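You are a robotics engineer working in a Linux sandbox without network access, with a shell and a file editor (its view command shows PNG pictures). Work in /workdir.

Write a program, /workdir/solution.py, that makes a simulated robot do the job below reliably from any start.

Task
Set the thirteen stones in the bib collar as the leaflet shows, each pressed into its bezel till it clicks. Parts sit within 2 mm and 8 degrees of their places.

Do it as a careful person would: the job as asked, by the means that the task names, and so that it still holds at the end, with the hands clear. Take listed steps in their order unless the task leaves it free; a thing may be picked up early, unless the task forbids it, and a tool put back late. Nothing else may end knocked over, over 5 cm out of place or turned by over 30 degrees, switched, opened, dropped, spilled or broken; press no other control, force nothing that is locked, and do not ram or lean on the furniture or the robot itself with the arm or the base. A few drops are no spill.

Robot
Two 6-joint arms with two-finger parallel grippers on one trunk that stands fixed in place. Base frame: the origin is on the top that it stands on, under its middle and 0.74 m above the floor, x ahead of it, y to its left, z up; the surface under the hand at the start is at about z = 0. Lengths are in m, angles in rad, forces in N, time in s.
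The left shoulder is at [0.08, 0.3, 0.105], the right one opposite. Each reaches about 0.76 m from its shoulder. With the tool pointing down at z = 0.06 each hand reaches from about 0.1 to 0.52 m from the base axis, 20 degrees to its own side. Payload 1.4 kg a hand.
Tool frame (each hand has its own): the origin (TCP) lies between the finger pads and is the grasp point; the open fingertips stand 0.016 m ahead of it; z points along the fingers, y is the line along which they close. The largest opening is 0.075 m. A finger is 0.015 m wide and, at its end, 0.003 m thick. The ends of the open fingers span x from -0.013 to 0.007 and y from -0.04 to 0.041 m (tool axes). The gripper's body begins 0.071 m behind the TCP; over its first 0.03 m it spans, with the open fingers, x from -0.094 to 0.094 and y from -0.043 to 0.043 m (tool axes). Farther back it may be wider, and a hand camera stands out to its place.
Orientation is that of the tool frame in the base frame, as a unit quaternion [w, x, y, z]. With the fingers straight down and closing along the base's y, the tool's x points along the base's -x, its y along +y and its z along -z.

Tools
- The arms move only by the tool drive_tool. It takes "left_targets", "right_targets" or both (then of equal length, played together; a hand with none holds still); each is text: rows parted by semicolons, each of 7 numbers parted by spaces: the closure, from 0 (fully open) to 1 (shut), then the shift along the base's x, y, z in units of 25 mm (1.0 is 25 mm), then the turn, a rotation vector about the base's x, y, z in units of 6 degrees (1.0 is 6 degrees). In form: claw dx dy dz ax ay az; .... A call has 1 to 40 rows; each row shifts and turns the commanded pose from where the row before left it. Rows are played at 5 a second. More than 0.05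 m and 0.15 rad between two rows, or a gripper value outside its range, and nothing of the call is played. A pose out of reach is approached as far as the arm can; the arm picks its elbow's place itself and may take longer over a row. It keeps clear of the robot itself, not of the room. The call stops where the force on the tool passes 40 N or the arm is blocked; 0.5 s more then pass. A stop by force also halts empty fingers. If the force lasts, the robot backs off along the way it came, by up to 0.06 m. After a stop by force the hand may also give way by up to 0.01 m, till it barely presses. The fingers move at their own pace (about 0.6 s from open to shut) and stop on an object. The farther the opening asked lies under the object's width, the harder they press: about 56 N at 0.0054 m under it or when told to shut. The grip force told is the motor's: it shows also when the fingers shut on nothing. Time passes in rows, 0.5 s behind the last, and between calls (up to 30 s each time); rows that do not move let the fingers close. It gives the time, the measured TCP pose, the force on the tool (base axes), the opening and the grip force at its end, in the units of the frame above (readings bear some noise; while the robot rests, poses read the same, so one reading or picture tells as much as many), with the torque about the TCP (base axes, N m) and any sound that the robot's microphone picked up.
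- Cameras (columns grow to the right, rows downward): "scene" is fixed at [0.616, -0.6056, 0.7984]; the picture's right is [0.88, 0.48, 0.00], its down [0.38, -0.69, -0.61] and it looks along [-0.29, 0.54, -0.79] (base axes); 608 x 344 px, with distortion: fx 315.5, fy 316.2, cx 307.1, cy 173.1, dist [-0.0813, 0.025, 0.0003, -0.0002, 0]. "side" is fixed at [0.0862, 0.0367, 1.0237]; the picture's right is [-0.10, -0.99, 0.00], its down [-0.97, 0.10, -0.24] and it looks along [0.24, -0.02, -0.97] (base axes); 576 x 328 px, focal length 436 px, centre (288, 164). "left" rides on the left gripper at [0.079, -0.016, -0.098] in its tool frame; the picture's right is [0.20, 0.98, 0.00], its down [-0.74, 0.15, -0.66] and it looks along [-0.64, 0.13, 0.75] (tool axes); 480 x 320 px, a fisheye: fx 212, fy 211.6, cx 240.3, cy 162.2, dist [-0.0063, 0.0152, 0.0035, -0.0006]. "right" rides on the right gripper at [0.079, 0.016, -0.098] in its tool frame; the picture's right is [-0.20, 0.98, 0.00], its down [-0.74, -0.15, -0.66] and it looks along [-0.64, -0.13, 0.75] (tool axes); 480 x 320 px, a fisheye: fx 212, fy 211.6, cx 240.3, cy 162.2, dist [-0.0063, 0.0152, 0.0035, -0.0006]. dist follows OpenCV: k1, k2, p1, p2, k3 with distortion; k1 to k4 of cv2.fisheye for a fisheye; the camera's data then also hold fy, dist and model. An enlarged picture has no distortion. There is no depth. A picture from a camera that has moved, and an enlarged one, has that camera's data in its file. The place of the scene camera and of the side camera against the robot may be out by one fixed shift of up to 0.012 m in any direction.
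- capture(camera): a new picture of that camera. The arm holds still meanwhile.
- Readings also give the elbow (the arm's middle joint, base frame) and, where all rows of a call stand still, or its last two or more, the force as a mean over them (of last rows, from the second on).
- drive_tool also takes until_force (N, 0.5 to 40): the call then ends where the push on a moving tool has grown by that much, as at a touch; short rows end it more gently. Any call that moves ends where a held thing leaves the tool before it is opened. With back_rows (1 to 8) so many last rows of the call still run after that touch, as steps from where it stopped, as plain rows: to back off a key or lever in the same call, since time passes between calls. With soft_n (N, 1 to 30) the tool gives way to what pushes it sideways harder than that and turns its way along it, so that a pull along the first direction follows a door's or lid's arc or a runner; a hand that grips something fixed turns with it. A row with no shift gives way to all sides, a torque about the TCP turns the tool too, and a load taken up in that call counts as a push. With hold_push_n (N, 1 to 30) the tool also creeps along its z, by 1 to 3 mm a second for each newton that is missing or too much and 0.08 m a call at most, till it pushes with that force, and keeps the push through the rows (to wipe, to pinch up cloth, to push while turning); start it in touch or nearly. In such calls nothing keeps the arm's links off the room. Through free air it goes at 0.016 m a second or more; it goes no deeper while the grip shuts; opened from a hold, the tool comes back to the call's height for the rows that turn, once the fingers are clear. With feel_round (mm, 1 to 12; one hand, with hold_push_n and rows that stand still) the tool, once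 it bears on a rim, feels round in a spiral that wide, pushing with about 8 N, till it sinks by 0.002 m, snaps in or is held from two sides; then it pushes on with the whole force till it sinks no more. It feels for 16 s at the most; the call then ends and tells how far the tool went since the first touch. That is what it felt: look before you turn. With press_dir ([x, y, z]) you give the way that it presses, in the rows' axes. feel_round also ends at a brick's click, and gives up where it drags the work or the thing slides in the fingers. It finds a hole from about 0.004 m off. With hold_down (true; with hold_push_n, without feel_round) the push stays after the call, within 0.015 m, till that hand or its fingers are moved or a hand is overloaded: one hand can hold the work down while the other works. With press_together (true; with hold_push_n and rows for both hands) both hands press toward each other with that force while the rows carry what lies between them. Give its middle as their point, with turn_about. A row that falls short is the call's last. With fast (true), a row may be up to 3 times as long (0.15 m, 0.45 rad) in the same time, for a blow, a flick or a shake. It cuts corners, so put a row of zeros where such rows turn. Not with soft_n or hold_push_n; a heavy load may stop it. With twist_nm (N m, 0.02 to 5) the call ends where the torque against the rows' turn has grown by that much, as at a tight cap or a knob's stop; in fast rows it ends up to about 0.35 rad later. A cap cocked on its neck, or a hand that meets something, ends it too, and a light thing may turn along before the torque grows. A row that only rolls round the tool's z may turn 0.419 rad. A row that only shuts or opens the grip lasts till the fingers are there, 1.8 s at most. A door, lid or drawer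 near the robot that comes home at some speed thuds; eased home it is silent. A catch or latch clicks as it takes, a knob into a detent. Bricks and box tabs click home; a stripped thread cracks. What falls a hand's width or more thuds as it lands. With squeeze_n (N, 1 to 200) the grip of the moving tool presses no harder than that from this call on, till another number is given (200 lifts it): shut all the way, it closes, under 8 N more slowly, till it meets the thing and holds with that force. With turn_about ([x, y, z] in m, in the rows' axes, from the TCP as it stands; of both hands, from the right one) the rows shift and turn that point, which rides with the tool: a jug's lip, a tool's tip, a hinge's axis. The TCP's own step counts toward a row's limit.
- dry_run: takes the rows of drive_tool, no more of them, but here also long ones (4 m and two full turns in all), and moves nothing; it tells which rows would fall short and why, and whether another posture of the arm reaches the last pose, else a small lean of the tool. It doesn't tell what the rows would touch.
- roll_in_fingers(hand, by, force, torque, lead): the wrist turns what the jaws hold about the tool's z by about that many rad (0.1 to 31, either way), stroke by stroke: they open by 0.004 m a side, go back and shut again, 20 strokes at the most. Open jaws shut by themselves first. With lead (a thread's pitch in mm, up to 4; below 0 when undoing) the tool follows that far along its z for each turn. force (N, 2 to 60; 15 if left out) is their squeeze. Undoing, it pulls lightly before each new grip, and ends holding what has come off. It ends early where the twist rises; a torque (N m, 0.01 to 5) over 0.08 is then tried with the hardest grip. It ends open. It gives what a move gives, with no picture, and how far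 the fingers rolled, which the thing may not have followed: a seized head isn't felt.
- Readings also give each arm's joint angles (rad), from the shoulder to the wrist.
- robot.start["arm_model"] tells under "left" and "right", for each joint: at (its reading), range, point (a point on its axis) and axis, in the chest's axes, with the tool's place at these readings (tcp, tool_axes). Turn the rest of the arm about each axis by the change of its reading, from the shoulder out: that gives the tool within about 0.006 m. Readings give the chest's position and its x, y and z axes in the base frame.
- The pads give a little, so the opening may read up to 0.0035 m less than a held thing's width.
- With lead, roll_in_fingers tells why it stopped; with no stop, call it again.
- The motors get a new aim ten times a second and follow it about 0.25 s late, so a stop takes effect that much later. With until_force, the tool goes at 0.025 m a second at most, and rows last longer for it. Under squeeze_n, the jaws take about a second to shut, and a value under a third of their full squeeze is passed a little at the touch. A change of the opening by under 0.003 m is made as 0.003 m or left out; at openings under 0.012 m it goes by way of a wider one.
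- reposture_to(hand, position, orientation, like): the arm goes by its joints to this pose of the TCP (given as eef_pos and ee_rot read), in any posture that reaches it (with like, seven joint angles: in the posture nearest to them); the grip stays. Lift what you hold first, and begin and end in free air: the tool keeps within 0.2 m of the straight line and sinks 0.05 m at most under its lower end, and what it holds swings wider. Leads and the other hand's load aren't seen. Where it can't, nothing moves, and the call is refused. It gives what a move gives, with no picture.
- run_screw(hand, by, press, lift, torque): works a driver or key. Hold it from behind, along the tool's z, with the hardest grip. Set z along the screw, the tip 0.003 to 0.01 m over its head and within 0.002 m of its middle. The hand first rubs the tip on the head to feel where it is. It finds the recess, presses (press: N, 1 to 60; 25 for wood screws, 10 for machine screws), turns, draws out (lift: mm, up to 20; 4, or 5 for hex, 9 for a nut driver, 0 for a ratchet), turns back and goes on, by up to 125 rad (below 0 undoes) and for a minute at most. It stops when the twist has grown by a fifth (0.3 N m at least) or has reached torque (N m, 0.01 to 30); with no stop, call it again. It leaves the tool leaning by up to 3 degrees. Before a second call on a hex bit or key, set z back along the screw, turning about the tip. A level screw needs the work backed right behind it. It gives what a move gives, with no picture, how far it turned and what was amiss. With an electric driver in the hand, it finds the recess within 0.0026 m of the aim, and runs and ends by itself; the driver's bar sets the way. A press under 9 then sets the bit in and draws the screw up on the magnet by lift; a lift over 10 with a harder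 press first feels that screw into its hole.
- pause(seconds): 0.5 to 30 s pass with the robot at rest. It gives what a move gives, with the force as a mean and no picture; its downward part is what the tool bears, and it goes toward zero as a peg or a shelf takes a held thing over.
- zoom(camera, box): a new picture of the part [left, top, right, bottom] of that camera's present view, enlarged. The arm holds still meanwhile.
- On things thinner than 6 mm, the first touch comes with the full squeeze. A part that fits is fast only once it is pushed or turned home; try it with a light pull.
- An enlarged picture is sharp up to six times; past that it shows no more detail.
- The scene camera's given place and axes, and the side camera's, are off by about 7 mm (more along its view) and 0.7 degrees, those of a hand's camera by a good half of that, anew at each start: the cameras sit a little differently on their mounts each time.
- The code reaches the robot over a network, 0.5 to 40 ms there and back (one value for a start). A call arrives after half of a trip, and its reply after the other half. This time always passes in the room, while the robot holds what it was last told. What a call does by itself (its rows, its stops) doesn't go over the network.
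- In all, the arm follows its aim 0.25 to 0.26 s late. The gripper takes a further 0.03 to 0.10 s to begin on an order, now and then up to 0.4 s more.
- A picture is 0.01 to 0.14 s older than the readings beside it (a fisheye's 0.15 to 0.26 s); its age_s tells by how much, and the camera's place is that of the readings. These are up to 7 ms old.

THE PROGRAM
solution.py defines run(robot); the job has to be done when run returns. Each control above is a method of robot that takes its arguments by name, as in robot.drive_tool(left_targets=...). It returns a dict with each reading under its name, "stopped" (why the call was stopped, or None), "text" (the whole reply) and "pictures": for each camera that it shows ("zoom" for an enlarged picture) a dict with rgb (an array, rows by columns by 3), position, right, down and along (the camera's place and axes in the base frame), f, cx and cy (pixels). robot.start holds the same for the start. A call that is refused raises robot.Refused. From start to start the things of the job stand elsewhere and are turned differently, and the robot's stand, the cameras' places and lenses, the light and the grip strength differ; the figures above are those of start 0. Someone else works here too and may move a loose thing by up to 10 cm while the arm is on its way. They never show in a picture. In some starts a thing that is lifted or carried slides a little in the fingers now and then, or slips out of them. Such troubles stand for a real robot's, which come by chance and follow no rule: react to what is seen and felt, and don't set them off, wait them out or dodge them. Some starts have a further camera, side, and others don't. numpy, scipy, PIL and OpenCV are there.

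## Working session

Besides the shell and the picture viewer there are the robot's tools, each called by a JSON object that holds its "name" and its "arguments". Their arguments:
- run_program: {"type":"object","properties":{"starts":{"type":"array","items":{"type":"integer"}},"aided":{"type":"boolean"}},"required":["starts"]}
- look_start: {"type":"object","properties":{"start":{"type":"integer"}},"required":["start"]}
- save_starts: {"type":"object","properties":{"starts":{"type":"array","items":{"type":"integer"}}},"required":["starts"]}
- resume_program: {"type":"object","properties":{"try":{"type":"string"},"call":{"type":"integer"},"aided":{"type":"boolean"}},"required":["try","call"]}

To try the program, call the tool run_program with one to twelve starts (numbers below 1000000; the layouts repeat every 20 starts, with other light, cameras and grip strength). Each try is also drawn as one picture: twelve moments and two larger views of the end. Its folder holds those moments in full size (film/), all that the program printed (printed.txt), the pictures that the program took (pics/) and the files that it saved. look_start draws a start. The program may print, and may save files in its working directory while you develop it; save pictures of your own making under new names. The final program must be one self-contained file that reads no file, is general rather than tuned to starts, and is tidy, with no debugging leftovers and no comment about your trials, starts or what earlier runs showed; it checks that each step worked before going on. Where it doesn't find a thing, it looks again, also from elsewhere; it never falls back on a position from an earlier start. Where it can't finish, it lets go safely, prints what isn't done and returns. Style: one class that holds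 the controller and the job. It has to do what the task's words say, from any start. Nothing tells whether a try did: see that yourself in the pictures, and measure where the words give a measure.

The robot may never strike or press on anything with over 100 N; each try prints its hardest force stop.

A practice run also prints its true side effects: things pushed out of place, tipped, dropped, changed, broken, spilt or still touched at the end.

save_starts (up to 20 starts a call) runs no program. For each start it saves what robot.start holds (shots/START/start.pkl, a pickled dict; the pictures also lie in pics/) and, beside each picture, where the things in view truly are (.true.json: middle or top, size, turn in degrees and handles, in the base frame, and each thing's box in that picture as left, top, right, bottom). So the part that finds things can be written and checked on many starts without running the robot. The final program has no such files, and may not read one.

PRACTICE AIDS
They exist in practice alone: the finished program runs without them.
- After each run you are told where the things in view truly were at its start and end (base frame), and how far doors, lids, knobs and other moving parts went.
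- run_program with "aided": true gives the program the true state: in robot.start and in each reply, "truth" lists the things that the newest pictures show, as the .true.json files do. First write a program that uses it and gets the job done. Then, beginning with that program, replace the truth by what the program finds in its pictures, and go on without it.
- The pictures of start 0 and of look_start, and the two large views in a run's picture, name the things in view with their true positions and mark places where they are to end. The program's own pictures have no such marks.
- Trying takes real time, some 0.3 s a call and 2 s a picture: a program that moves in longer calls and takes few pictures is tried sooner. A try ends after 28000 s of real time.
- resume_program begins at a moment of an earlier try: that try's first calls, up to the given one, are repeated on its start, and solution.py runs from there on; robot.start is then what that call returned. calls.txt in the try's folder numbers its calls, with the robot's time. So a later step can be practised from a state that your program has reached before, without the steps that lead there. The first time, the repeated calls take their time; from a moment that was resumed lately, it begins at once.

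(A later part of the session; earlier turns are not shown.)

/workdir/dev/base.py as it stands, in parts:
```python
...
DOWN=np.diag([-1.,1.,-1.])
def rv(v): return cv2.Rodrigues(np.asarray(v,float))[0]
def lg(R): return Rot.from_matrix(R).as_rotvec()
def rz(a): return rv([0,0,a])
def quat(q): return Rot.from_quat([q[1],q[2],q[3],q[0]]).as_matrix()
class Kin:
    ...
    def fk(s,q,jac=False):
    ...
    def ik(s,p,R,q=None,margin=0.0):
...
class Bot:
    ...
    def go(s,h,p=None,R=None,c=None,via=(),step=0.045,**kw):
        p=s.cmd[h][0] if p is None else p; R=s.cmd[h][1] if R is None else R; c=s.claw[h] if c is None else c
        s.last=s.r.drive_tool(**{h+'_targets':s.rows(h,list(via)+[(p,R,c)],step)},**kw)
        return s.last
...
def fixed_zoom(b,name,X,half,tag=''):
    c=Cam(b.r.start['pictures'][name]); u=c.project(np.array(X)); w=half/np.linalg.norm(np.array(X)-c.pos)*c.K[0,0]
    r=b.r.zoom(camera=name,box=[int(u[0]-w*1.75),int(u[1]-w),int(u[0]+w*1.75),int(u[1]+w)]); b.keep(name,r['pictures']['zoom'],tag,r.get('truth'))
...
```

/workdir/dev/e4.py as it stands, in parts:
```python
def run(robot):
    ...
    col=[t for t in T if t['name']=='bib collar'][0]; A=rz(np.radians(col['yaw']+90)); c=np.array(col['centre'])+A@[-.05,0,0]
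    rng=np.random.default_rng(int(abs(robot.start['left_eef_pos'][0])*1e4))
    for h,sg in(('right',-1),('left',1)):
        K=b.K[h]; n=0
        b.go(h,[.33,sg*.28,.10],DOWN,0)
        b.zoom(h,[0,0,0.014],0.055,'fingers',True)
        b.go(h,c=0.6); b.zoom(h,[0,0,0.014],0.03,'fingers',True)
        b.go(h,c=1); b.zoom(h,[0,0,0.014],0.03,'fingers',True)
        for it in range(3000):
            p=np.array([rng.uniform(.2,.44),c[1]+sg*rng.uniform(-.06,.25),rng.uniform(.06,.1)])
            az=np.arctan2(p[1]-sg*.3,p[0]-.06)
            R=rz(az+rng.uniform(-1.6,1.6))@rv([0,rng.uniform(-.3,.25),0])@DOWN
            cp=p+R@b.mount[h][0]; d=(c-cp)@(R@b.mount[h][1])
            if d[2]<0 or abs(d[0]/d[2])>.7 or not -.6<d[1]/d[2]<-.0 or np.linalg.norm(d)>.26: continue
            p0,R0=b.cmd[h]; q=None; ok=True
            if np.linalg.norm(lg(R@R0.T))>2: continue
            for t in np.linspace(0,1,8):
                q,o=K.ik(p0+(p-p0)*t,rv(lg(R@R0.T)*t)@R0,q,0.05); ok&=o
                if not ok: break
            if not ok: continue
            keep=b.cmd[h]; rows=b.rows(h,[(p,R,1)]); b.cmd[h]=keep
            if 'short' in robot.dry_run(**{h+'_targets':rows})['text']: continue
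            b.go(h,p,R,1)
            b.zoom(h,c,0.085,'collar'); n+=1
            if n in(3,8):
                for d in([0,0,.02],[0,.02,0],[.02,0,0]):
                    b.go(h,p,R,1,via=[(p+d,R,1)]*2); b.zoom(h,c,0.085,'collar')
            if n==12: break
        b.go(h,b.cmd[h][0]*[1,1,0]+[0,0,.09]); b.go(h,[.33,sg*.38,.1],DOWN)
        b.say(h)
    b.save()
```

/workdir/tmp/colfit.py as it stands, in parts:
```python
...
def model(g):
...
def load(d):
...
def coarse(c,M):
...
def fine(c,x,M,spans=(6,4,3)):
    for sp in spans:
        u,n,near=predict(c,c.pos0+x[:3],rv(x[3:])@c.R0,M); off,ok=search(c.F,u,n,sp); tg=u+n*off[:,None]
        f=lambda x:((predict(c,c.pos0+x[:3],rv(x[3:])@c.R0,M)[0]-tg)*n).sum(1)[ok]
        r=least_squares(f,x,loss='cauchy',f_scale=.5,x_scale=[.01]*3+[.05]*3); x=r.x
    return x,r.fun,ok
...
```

```bash
cd /workdir; cat > tmp/arm1.py <<'E'
import sys; sys.path.insert(0,'tmp')
from colfit import *
g=np.array([10.1,19,19,82,22,-112,13.68,-110.93,33.92,13.55,10.1,-93.68,63.19,10.1,3.5,-149.4,12.65,23.4]); M=model(g)
D=[]
for d in sorted(glob.glob('runs/007_*')):
    s=int(d.split('start')[1])
    for c in load(d):
        try: x,f,ok=fine(c,coarse(c,M),M,(8,6,4,3,2))
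        except Exception as e: print('fail',e); continue
        if ok.sum()<150 or np.median(np.abs(f))>.3: print('bad',s,ok.sum(),np.median(np.abs(f))); continue
        D.append(dict(s=s,h=c.e['h'],read=c.e['read'],pos=c.pos,R=c.R,tpos=c.A@(c.pos0+x[:3])+c.o,tR=c.A@rv(x[3:])@c.R0,o=c.o))
pickle.dump(D,open('tmp/armdata.pkl','wb')); print(len(D))
E
python3 tmp/arm1.py; cat > tmp/arm2.py <<'E'
exec(open('/workdir/dev/base.py').read())
from scipy.optimize import least_squares
D=pickle.load(open('tmp/armdata.pkl','rb'))
for s in sorted({d['s'] for d in D}):
    st=pickle.load(open(f'shots/{s}/start.pkl','rb'))
    for h in('right','left'):
        K=Kin(st,h); E=[d for d in D if d['s']==s and d['h']==h]
        for d in E:
            d['p']=np.array(d['read'][h+'_eef_pos']); d['Rt']=quat(d['read'][h+'_ee_rot']); d['q'],ok=K.ik(d['p'],d['Rt'],np.array(d['read'][h+'_joint angles'])[K.idx])
        def res(x,pr=True):
            o=[]
            for d in E:
                p,R=K.fk(d['q']+x[:6]); mp=(d['pos']-d['p'])@d['Rt']; mR=d['Rt'].T@d['R']
                cp=p+R@(mp+x[6:9]); cR=R@rv(x[9:12])@mR
                tp=d['o']+rz(x[15])@(d['tpos']-d['o'])+x[12:15]; tR=rz(x[15])@d['tR']
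                # error at the TCP
                o.append(np.r_[((cp+cR@mR.T@-mp)-(tp+tR@mR.T@-mp))*1000,np.degrees(lg(cR@tR.T))])
            o=np.array(o)
            return np.r_[(o/[1,1,1,.3,.3,.3]).ravel(),x[:6]/.03,x[6:9]/.003,x[9:12]/.007,x[12:15]/.0005,x[15]/.005] if pr else o
        r=least_squares(res,np.zeros(16),x_scale=.01); x=r.x; o=res(x,False)
        print(s,h,len(E),'dq',np.degrees(x[:6]).round(1),'mount',(x[6:9]*1000).round(1),np.degrees(x[9:12]).round(1),'rms',o.std(0).round(2))
        if s==1 and h=='right':
            for d,e in zip(E,o): print('   ',e.round(1),d['q'].round(2),(d['q']-np.array(d['read'][h+'_joint angles'])[K.idx]).round(3),d['read'][h+'_force'])
E
python3 tmp/arm2.py
```

```text
bad 1 29 0.4799052280964725
fail 'NoneType' object is not subscriptable
fail 'NoneType' object is not subscriptable
bad 10 39 0.12145007488673254
bad 10 56 0.8856320556799818
fail 'NoneType' object is not subscriptable
bad 14 350 0.31057935835425365
bad 14 367 0.3188822346035597
fail 'NoneType' object is not subscriptable
bad 17 105 1.2807007637583354
bad 17 96 1.3169149143544459
bad 17 103 0.667077323609809
bad 17 101 0.592016479324406
bad 17 102 0.9897252915155035
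bad 17 102 0.7645133898692382
bad 17 89 0.6234000855432604
bad 17 209 0.7636313775571199
bad 17 147 0.7808241649138887
bad 17 111 0.8258264966160899
bad 17 105 0.7647522240230075
bad 17 113 0.9231619890641393
bad 17 93 0.7434980452487954
bad 17 103 0.6590460573897123
bad 2 262 0.31196688991267874
bad 2 218 0.3030887102360418
bad 2 214 0.3137711278595371
bad 2 225 0.30988510259036134
bad 2 225 0.30760985838967225
bad 2 317 0.30253884914773344
bad 2 370 0.30046534548525355
bad 2 83 0.7153382006286182
bad 2 68 1.0383099155640798
bad 2 89 1.0163512537209018
bad 2 77 0.8818680441545516
bad 2 83 1.1739046389276788
fail 'NoneType' object is not subscriptable
fail 'NoneType' object is not subscriptable
fail 'NoneType' object is not subscriptable
fail 'NoneType' object is not subscriptable
fail 'NoneType' object is not subscriptable
fail 'NoneType' object is not subscriptable
fail 'NoneType' object is not subscriptable
bad 3 74 0.9504028090989929
bad 3 292 0.30628791735213967
172
1 right 17 dq [ 0.7  0.3 -0.4 -0.3  2.  -1.2] mount [-1.7 -1.5  3. ] [ 0.4 -0.7 -0. ] rms [3.84 3.03 1.2  0.55 0.37 0.81]
    [-1.   5.5 -1.1 -0.2  0.1  1.3] [ 0.8   0.62  1.21  1.33  1.58 -0.49] [ 0.001 -0.002  0.003 -0.002 -0.002 -0.002] [-5.9, -5.9, -2.6]
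    [-8.5  3.2  1.5  0.9 -0.1 -0.5] [ 1.01  0.24  1.69  1.03  1.54 -0.16] [ 0.001 -0.    -0.001  0.001  0.001  0.   ] [2.9, 4.0, 0.8]
    [ 6.8 -6.4 -0.6 -0.5  0.3  0.7] [ 0.6   0.76  0.87  1.5   1.55 -1.09] [ 0.001  0.001 -0.002  0.002  0.001 -0.   ] [-9.0, -6.1, -4.1]
    [-0.2 -1.  -0.2 -0.1 -0.  -0.4] [ 0.6   0.76  0.85  1.52  1.56 -1.09] [ 0.001  0.002 -0.004  0.002  0.001  0.   ] [-2.2, -2.2, -0.9]
    [-1.   1.1 -0.6 -0.2  0.1 -0.2] [ 0.61  0.78  0.81  1.54  1.55 -1.07] [-0.002 -0.002  0.001 -0.002 -0.002  0.002] [-7.5, -6.1, -4.0]
    [-0.4 -0.1 -1.2 -0.2  0.1 -0.2] [ 0.61  0.79  0.8   1.53  1.56 -1.07] [-0.     0.    -0.001  0.001 -0.001  0.002] [-6.0, -4.3, -2.3]
    [-7.3  2.3 -0.3 -0.4 -0.1 -0.1] [ 0.98  0.66  1.22  1.41  1.72 -0.71] [-0.    -0.001  0.003 -0.001 -0.     0.   ] [4.8, 6.9, 1.0]
    [ 5.3 -0.8  2.2  0.3  0.1  0.8] [ 0.85  0.68  1.1   1.41  1.73 -1.2 ] [-0.001  0.    -0.001  0.001 -0.    -0.   ] [-6.1, -5.7, -1.7]
    [ 0.9 -1.5  0.4 -0.  -0.  -0.8] [0.7  0.5  1.31 1.23 1.63 0.47] [ 0.    -0.001  0.     0.     0.     0.001] [-3.0, -2.1, -0.8]
    [-1.8  1.4 -0.1  0.3  0.3 -1.3] [0.81 0.5  1.4  1.27 1.55 1.43] [-0.    -0.001  0.    -0.002  0.001 -0.001] [5.1, 4.3, 0.8]
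    [ 2.3 -5.6  1.  -0.1 -0.6  0.2] [0.79 0.1  1.82 1.11 1.76 1.02] [-0.    -0.001  0.    -0.001 -0.001 -0.001] [2.8, 4.3, 0.7]
    [ 2.1 -1.8 -2.9 -0.2  0.1 -0.5] [0.79 0.09 1.82 1.11 1.76 1.02] [-0.001 -0.001  0.001 -0.001  0.001 -0.001] [1.2, 1.9, 2.1]
    [-3.2  0.   1.8  0.1  0.5  0.1] [0.79 0.1  1.83 1.11 1.77 1.02] [ 0.001 -0.001  0.001 -0.     0.     0.002] [3.2, 1.8, 1.0]
    [ 2.7 -2.9 -0.1 -0.5  1.   0.8] [0.54 0.71 0.96 1.51 1.58 0.1 ] [-0.001 -0.001  0.001 -0.002 -0.003 -0.002] [-8.3, -4.8, -3.6]
    [-0.1  0.1  1.1 -0.1  0.   1. ] [ 0.66  0.58  1.22  1.41  1.61 -0.52] [ 0.002  0.     0.001 -0.001  0.001  0.001] [5.4, 3.0, 0.7]
    [-3.2  4.4  0.2  1.8 -0.7 -1.7] [ 0.74  0.25  1.7   0.97  1.54 -0.19] [-0.     0.     0.    -0.     0.001 -0.002] [5.3, 2.8, 2.6]
    [ 3.  -0.9 -0.2 -0.3  0.1  0.7] [ 0.68  0.68  1.06  1.39  1.57 -1.22] [ 0.    -0.001  0.     0.    -0.001  0.   ] [-3.9, -2.5, -1.5]
1 left 18 dq [-0.2  1.1  0.1 -0.2  1.2  0.9] mount [ 2.3  3.7 -8.4] [ 0.1  0.3 -0.2] rms [2.02 1.71 0.79 0.25 0.22 0.55]
2 right 5 dq [-0.6  0.8  0.6 -0.7 -0.   3.3] mount [0.5 1.5 0.4] [-0.2 -0.5  0.1] rms [1.45 0.59 0.28 0.16 0.27 0.58]
2 left 16 dq [ 0.   1.4 -1.4  0.7  1.6 -1.6] mount [  7.6  -3.7 -12.3] [-0.  -0.   0.2] rms [0.9  1.03 1.31 0.28 0.24 0.29]
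3 right 14 dq [-0.2  1.4 -0.7  0.7  1.  -1.6] mount [ 1.7 -1.7 -7.6] [-0.3  0.  -0. ] rms [0.92 1.59 0.92 0.18 0.23 0.39]
3 left 16 dq [-0.1  0.8 -1.1  1.6  2.   1.5] mount [ 4.6 -4.2 -2.4] [-0.3 -0.1  0. ] rms [2.13 2.1  1.94 0.17 0.5  0.91]
10 right 13 dq [ 1.3 -2.5  5.8 -8.   0.2  2.4] mount [-5.1  0.8 -0.3] [ 0.1 -0.2  0.1] rms [1.61 2.87 1.74 0.34 0.34 0.9 ]
10 left 18 dq [-2.   2.7 -1.2  2.8  0.5 -1.5] mount [  3.2  -3.8 -14.8] [ 0.3 -0.   0.2] rms [1.86 2.57 1.94 0.25 0.23 0.4 ]
14 right 15 dq [-0.8  0.   0.5 -0.5 -1.4  1.8] mount [ 0.3 -0.7 -0.4] [0.1 0.2 0.1] rms [1.66 1.11 0.9  0.27 0.24 0.43]
14 left 18 dq [-0.2  0.5  0.5 -1.1  1.2 -0.8] mount [-2.6 -0.3  0. ] [-0.3  0.7  0.1] rms [1.33 1.9  0.75 0.32 0.34 0.38]
17 right 11 dq [-1.3  3.2 -4.2  4.8  0.4 -0.7] mount [ 9.4  1.2 -2.8] [-0.3  0.3 -0. ] rms [2.25 3.72 1.61 0.38 0.37 0.74]
17 left 11 dq [-1.5  3.7 -4.2  5.1  2.3 -2.3] mount [-3.7 -5.3 -1.8] [-0.1 -0.2  0.4] rms [1.92 2.02 1.08 0.17 0.25 0.55]
```

```bash
cd /workdir; python3 - <<'E'
import pickle,cv2,numpy as np
ims=[]
for s in (1,2,3,10,14,17):
    L=pickle.load(open(f'runs/007_start{s}/log.pkl','rb'))
    row=[]
    for h in('right','left'):
        E=[e for e in L if e['h']==h]
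        for e in (E[0],E[4],E[12]):
            r=e['pic']['rgb']; row.append(cv2.resize(r,(200,200),interpolation=cv2.INTER_AREA))
    ims.append(np.hstack(row))
cv2.imwrite('tmp/m.png',np.vstack(ims)[...,::-1])
E
```

```text
(no output)
```

View /workdir/tmp/m.png

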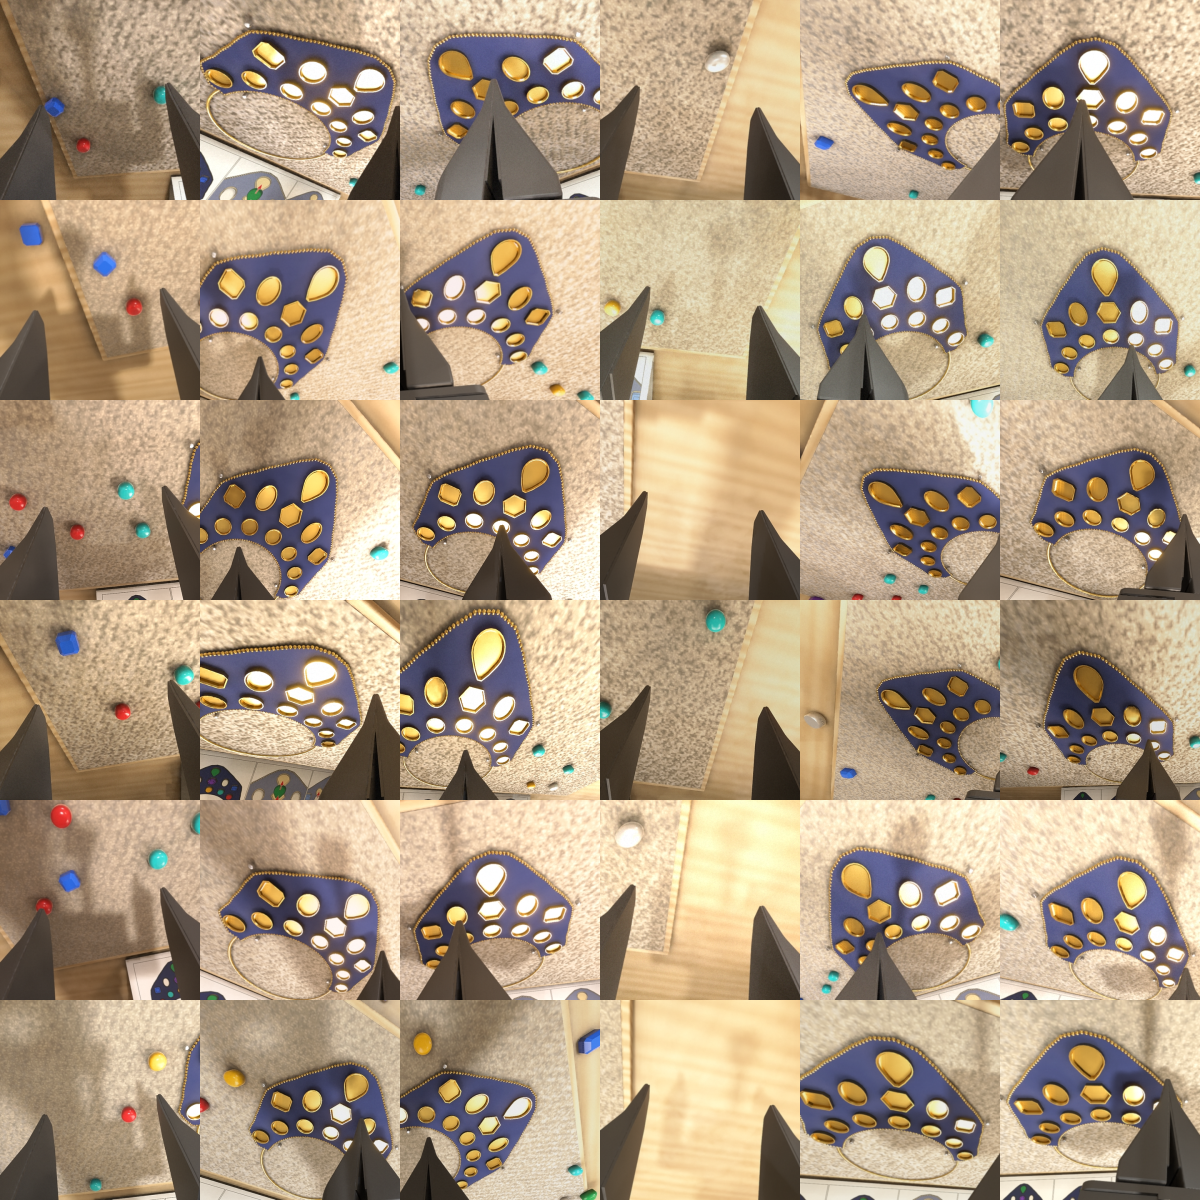

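```bash
cd /workdir
python3 - <<'E'
s=open('dev/e4.py').read()
s=s.replace("b.go(h,p,R,1)\n","b.go(h,p,R,1,via=[(p,R,1)]*2)\n").replace("via=[(p+d,R,1)]*2)","via=[(p+d,R,1)]*2+[(p,R,1)]*2)")
s=s.replace("rng.uniform(.2,.44),c[1]+sg*rng.uniform(-.06,.25),rng.uniform(.06,.1)","rng.uniform(.15,.48),c[1]+sg*rng.uniform(-.1,.35),rng.uniform(.06,.09)").replace("rv([0,rng.uniform(-.3,.25),0])","rv([0,rng.uniform(-.5,.5),0])").replace(">.26",">.33").replace("abs(d[0]/d[2])>.7","abs(d[0]/d[2])>.9").replace("n==12","n==16").replace("n in(3,8)","n in(3,)")
s=s.replace("        for it in range(3000):","""        if h=='left' and robot.start['pictures']['side']['position'][2]<.4:
            for yaw,cl in((0,0),(-np.pi/2,0.),(-np.pi/2,.75)):
                P=np.array([.3,.3,.08]); R=rz(yaw)@DOWN; b.go(h,P,R,cl,via=[(P,R,cl)]*3); fixed_zoom(b,'side',P+[0,0,.06],.09,'body'); fixed_zoom(b,'side',P+[0,0,.01],.035,'body')
            b.go(h,[.33,sg*.28,.10],DOWN,1)
        for it in range(6000):""")
open('dev/e4.py','w').write(s)
E
cat dev/base.py dev/e4.py > solution.py
```

```text
(no output)
```

{"name": "run_program", "arguments": {"starts": [5,6,10,17], "aided": true}}

```text
start 5: the program ran to its end; ended at 110 s after 134 calls; force stops 0; side effects: none; picture: runs/008_start5/film.png
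truly, at the start (base frame, m): teal round stone middle [0.382, 0.19, 0.018], turned -158.0 degrees; teal round stone middle [0.475, 0.2, 0.018], turned 126.0 degrees; teal round stone middle [0.352, -0.168, 0.018], turned -69.0 degrees; teal round stone middle [0.29, 0.285, 0.018], turned -159.0 degrees; red round stone middle [0.347, -0.35, 0.018], turned -120.0 degrees; red round stone middle [0.5, -0.14, 0.018], turned -48.0 degrees; yellow round stone middle [0.345, 0.168, 0.018], turned -11.0 degrees; purple hexagon stone middle [0.198, -0.056, 0.006], turned -44.0 degrees; green drop stone middle [0.23, 0.23, 0.018], turned 116.0 degrees; white oval stone middle [0.355, 0.282, 0.018], turned -80.0 degrees; white oval stone middle [0.184, 0.185, 0.006], turned -116.0 degrees; blue square stone middle [0.425, -0.284, 0.018], turned 177.0 degrees; blue square stone middle [0.27, -0.188, 0.018], turned 32.0 degrees; beige project board middle [0.365, -0.02, 0.009], turned -90.0 degrees; bib collar middle [0.378, -0.02, 0.015], turned -90.0 degrees; leaflet middle [0.633, 0.001, 0.133], turned -90.0 degrees
truly, at the end (base frame, m): teal round stone middle [0.382, 0.19, 0.018], turned -158.0 degrees; teal round stone middle [0.475, 0.2, 0.018], turned 126.0 degrees; teal round stone middle [0.352, -0.168, 0.018], turned -69.0 degrees; teal round stone middle [0.29, 0.285, 0.018], turned -159.0 degrees; red round stone middle [0.347, -0.35, 0.018], turned -120.0 degrees; red round stone middle [0.5, -0.14, 0.018], turned -48.0 degrees; yellow round stone middle [0.345, 0.168, 0.018], turned -11.0 degrees; purple hexagon stone middle [0.198, -0.056, 0.006], turned -44.0 degrees; green drop stone middle [0.23, 0.23, 0.018], turned 116.0 degrees; white oval stone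 middle [0.355, 0.282, 0.018], turned -80.0 degrees; white oval stone middle [0.184, 0.185, 0.006], turned -116.0 degrees; blue square stone middle [0.425, -0.284, 0.018], turned 177.0 degrees; blue square stone middle [0.27, -0.188, 0.018], turned 32.0 degrees; bib collar middle [0.378, -0.02, 0.015], turned -90.0 degrees; beige project board middle [0.365, -0.02, 0.009], turned -90.0 degrees
 t46.6 [ 328.2 -377.3   99.1] err [-1.8  2.7 -0.9] [0.6 1.9 0.7] F [-2.8, 0.5, -0.8] w 0.0 36.6 {}
 t110.0 [329.5 380.7  99.1] err [-0.5  0.7 -0.9] [-0.3  0.3 -0.1] F [-5.3, -1.5, -1.6] w 0.0 39.9 {}

start 6: the program ran to its end; ended at 111 s after 134 calls; force stops 0; side effects: none; picture: runs/008_start6/film.png
truly, at the start (base frame, m): teal round stone middle [0.326, 0.152, 0.018], turned 108.0 degrees; teal round stone middle [0.452, 0.167, 0.018], turned 102.0 degrees; teal round stone middle [0.455, -0.185, 0.018], turned 48.0 degrees; teal round stone middle [0.195, 0.151, 0.006], turned -75.0 degrees; red round stone middle [0.428, -0.327, 0.018], turned -8.0 degrees; red round stone middle [0.429, -0.242, 0.018], turned -158.0 degrees; yellow round stone middle [0.437, 0.133, 0.018], turned 180.0 degrees; purple hexagon stone middle [0.191, -0.192, 0.006], turned 39.0 degrees; green drop stone middle [0.312, 0.334, 0.006], turned 5.0 degrees; white oval stone middle [0.438, 0.259, 0.018], turned 127.0 degrees; white oval stone middle [0.276, 0.102, 0.018], turned 99.0 degrees; blue square stone middle [0.363, -0.382, 0.006], turned -147.0 degrees; blue square stone middle [0.194, -0.153, 0.006], turned 99.0 degrees; beige project board middle [0.365, -0.02, 0.009], turned -90.0 degrees; bib collar middle [0.378, -0.02, 0.015], turned -90.0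 degrees; leaflet middle [0.631, -0.061, 0.133], turned -92.0 degrees
truly, at the end (base frame, m): teal round stone middle [0.326, 0.152, 0.018], turned 108.0 degrees; teal round stone middle [0.452, 0.167, 0.018], turned 102.0 degrees; teal round stone middle [0.455, -0.185, 0.018], turned 48.0 degrees; teal round stone middle [0.195, 0.151, 0.006], turned -75.0 degrees; red round stone middle [0.428, -0.327, 0.018], turned -8.0 degrees; red round stone middle [0.429, -0.242, 0.018], turned -158.0 degrees; yellow round stone middle [0.437, 0.133, 0.018], turned 180.0 degrees; purple hexagon stone middle [0.191, -0.192, 0.006], turned 39.0 degrees; green drop stone middle [0.312, 0.334, 0.006], turned 5.0 degrees; white oval stone middle [0.438, 0.259, 0.018], turned 127.0 degrees; white oval stone middle [0.276, 0.102, 0.018], turned 99.0 degrees; blue square stone middle [0.363, -0.382, 0.006], turned -147.0 degrees; blue square stone middle [0.194, -0.153, 0.006], turned 99.0 degrees; bib collar middle [0.378, -0.02, 0.015], turned -90.0 degrees; beige project board middle [0.365, -0.02, 0.009], turned -90.0 degrees; leaflet middle [0.631, -0.061, 0.133], turned -92.0 degrees
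 t49.0 [ 329.2 -380.9   96.5] err [-0.8 -0.9 -3.5] [0.1 1.1 0.5] F [-5.4, 1.3, -1.5] w 0.0 39.4 {}
 t110.6 [328.6 377.4 101.5] err [-1.4 -2.6  1.5] [-0.3  0.1  0.3] F [-3.5, -2.2, -1.6] w 0.0 35.7 {}

start 10: the program ran to its end; ended at 104 s after 124 calls; force stops 0; side effects: none; picture: runs/008_start10/film.png
truly, at the start (base frame, m): teal round stone middle [0.364, 0.097, 0.018], turned -151.0 degrees; teal round stone middle [0.396, 0.189, 0.018], turned 33.0 degrees; teal round stone middle [0.38, -0.213, 0.018], turned -153.0 degrees; teal round stone middle [0.291, 0.285, 0.018], turned 119.0 degrees; red round stone middle [0.409, -0.274, 0.018], turned 161.0 degrees; red round stone middle [0.426, -0.192, 0.018], turned -147.0 degrees; yellow round stone middle [0.459, 0.156, 0.018], turned -138.0 degrees; purple hexagon stone middle [0.098, -0.072, 0.006], turned -11.0 degrees; green drop stone middle [0.208, 0.164, 0.014], turned -80.0 degrees; white oval stone middle [0.459, 0.216, 0.018], turned 88.0 degrees; white oval stone middle [0.192, -0.133, 0.006], turned 23.0 degrees; blue square stone middle [0.326, -0.304, 0.018], turned 88.0 degrees; blue square stone middle [0.244, -0.22, 0.018], turned 23.0 degrees; beige project board middle [0.365, -0.02, 0.009], turned -90.0 degrees; bib collar middle [0.378, -0.02, 0.015], turned -90.0 degrees; leaflet middle [0.628, 0.003, 0.133], turned -89.0 degrees
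truly, at the end (base frame, m): teal round stone middle [0.364, 0.097, 0.018], turned -151.0 degrees; teal round stone middle [0.396, 0.189, 0.018], turned 33.0 degrees; teal round stone middle [0.38, -0.213, 0.018], turned -153.0 degrees; teal round stone middle [0.291, 0.285, 0.018], turned 119.0 degrees; red round stone middle [0.409, -0.274, 0.018], turned 161.0 degrees; red round stone middle [0.426, -0.192, 0.018], turned -147.0 degrees; yellow round stone middle [0.459, 0.156, 0.018], turned -138.0 degrees; purple hexagon stone middle [0.098, -0.072, 0.006], turned -11.0 degrees; green drop stone middle [0.208, 0.164, 0.014], turned -80.0 degrees; white oval stone middle [0.459, 0.216, 0.018], turned 88.0 degrees; white oval stone middle [0.192, -0.133, 0.006], turned 23.0 degrees; blue square stone middle [0.326, -0.304, 0.018], turned 88.0 degrees; blue square stone middle [0.244, -0.22, 0.018], turned 23.0 degrees; bib collar middle [0.378, -0.02, 0.015], turned -90.0 degrees; beige project board middle [0.365, -0.02, 0.009], turned -90.0 degrees
 t52.5 [ 328.6 -379.7  102.7] err [-1.4  0.3  2.7] [ 0.   1.  -0.1] F [-5.0, 1.5, -3.1] w 0.0 36.7 {}
 t104.0 [330.3 381.8 100.9] err [0.3 1.8 0.9] [-0.3  0.3 -0.3] F [-2.7, -1.5, -1.1] w 0.0 35.9 {}

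start 17: the program ran to its end; ended at 104 s after 125 calls; force stops 0; side effects: none; picture: runs/008_start17/film.png
truly, at the start (base frame, m): teal round stone middle [0.431, 0.03, 0.018], turned -83.0 degrees; teal round stone middle [0.443, 0.08, 0.018], turned 98.0 degrees; teal round stone middle [0.489, -0.324, 0.018], turned -40.0 degrees; teal round stone middle [0.234, 0.038, 0.018], turned 15.0 degrees; red round stone middle [0.446, -0.386, 0.018], turned 81.0 degrees; red round stone middle [0.384, -0.265, 0.018], turned -169.0 degrees; yellow round stone middle [0.332, -0.232, 0.018], turned -97.0 degrees; purple hexagon stone middle [0.201, -0.257, 0.006], turned -115.0 degrees; green drop stone middle [0.219, 0.131, 0.018], turned 139.0 degrees; white oval stone middle [0.474, 0.158, 0.018], turned -43.0 degrees; white oval stone middle [0.258, 0.125, 0.018], turned 3.0 degrees; blue square stone middle [0.441, -0.457, 0.018], turned -101.0 degrees; blue square stone middle [0.197, -0.137, 0.006], turned -91.0 degrees; beige project board middle [0.365, -0.12, 0.009], turned -90.0 degrees; bib collar middle [0.378, -0.12, 0.015], turned -90.0 degrees; leaflet middle [0.637, -0.13, 0.133], turned -90.0 degrees
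truly, at the end (base frame, m): teal round stone middle [0.431, 0.03, 0.018], turned -83.0 degrees; teal round stone middle [0.443, 0.08, 0.018], turned 98.0 degrees; teal round stone middle [0.489, -0.324, 0.018], turned -40.0 degrees; teal round stone middle [0.234, 0.038, 0.018], turned 15.0 degrees; red round stone middle [0.446, -0.386, 0.018], turned 81.0 degrees; red round stone middle [0.384, -0.265, 0.018], turned -169.0 degrees; yellow round stone middle [0.332, -0.232, 0.018], turned -97.0 degrees; purple hexagon stone middle [0.201, -0.257, 0.006], turned -115.0 degrees; green drop stone middle [0.219, 0.131, 0.018], turned 139.0 degrees; white oval stone middle [0.474, 0.158, 0.018], turned -43.0 degrees; white oval stone middle [0.258, 0.125, 0.018], turned 3.0 degrees; blue square stone middle [0.441, -0.457, 0.018], turned -101.0 degrees; blue square stone middle [0.197, -0.137, 0.006], turned -91.0 degrees; bib collar middle [0.378, -0.12, 0.015], turned -90.0 degrees; beige project board middle [0.365, -0.12, 0.009], turned -90.0 degrees; leaflet middle [0.637, -0.13, 0.133], turned -90.0 degrees
 t48.3 [ 329.5 -379.1   99.6] err [-0.5  0.9 -0.4] [0.7 1.1 0.6] F [-4.6, 1.2, -1.6] w 0.0 35.4 {}
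 t103.7 [329.6 379.  100.4] err [-0.4 -1.   0.4] [-0.3  0.   0. ] F [-0.3, -0.7, -0.1] w 0.0 40.8 {}
```

```bash
cd /workdir; python3 - <<'E'
import pickle,cv2,numpy as np
L=[e for e in pickle.load(open('runs/008_start6/log.pkl','rb')) if e['tag']=='body']
cv2.imwrite('tmp/m.png',np.vstack([np.hstack([e['pic']['rgb'] for e in L[k::2]]) for k in (0,1)])[...,::-1])
E
```

```text
(no output)
```

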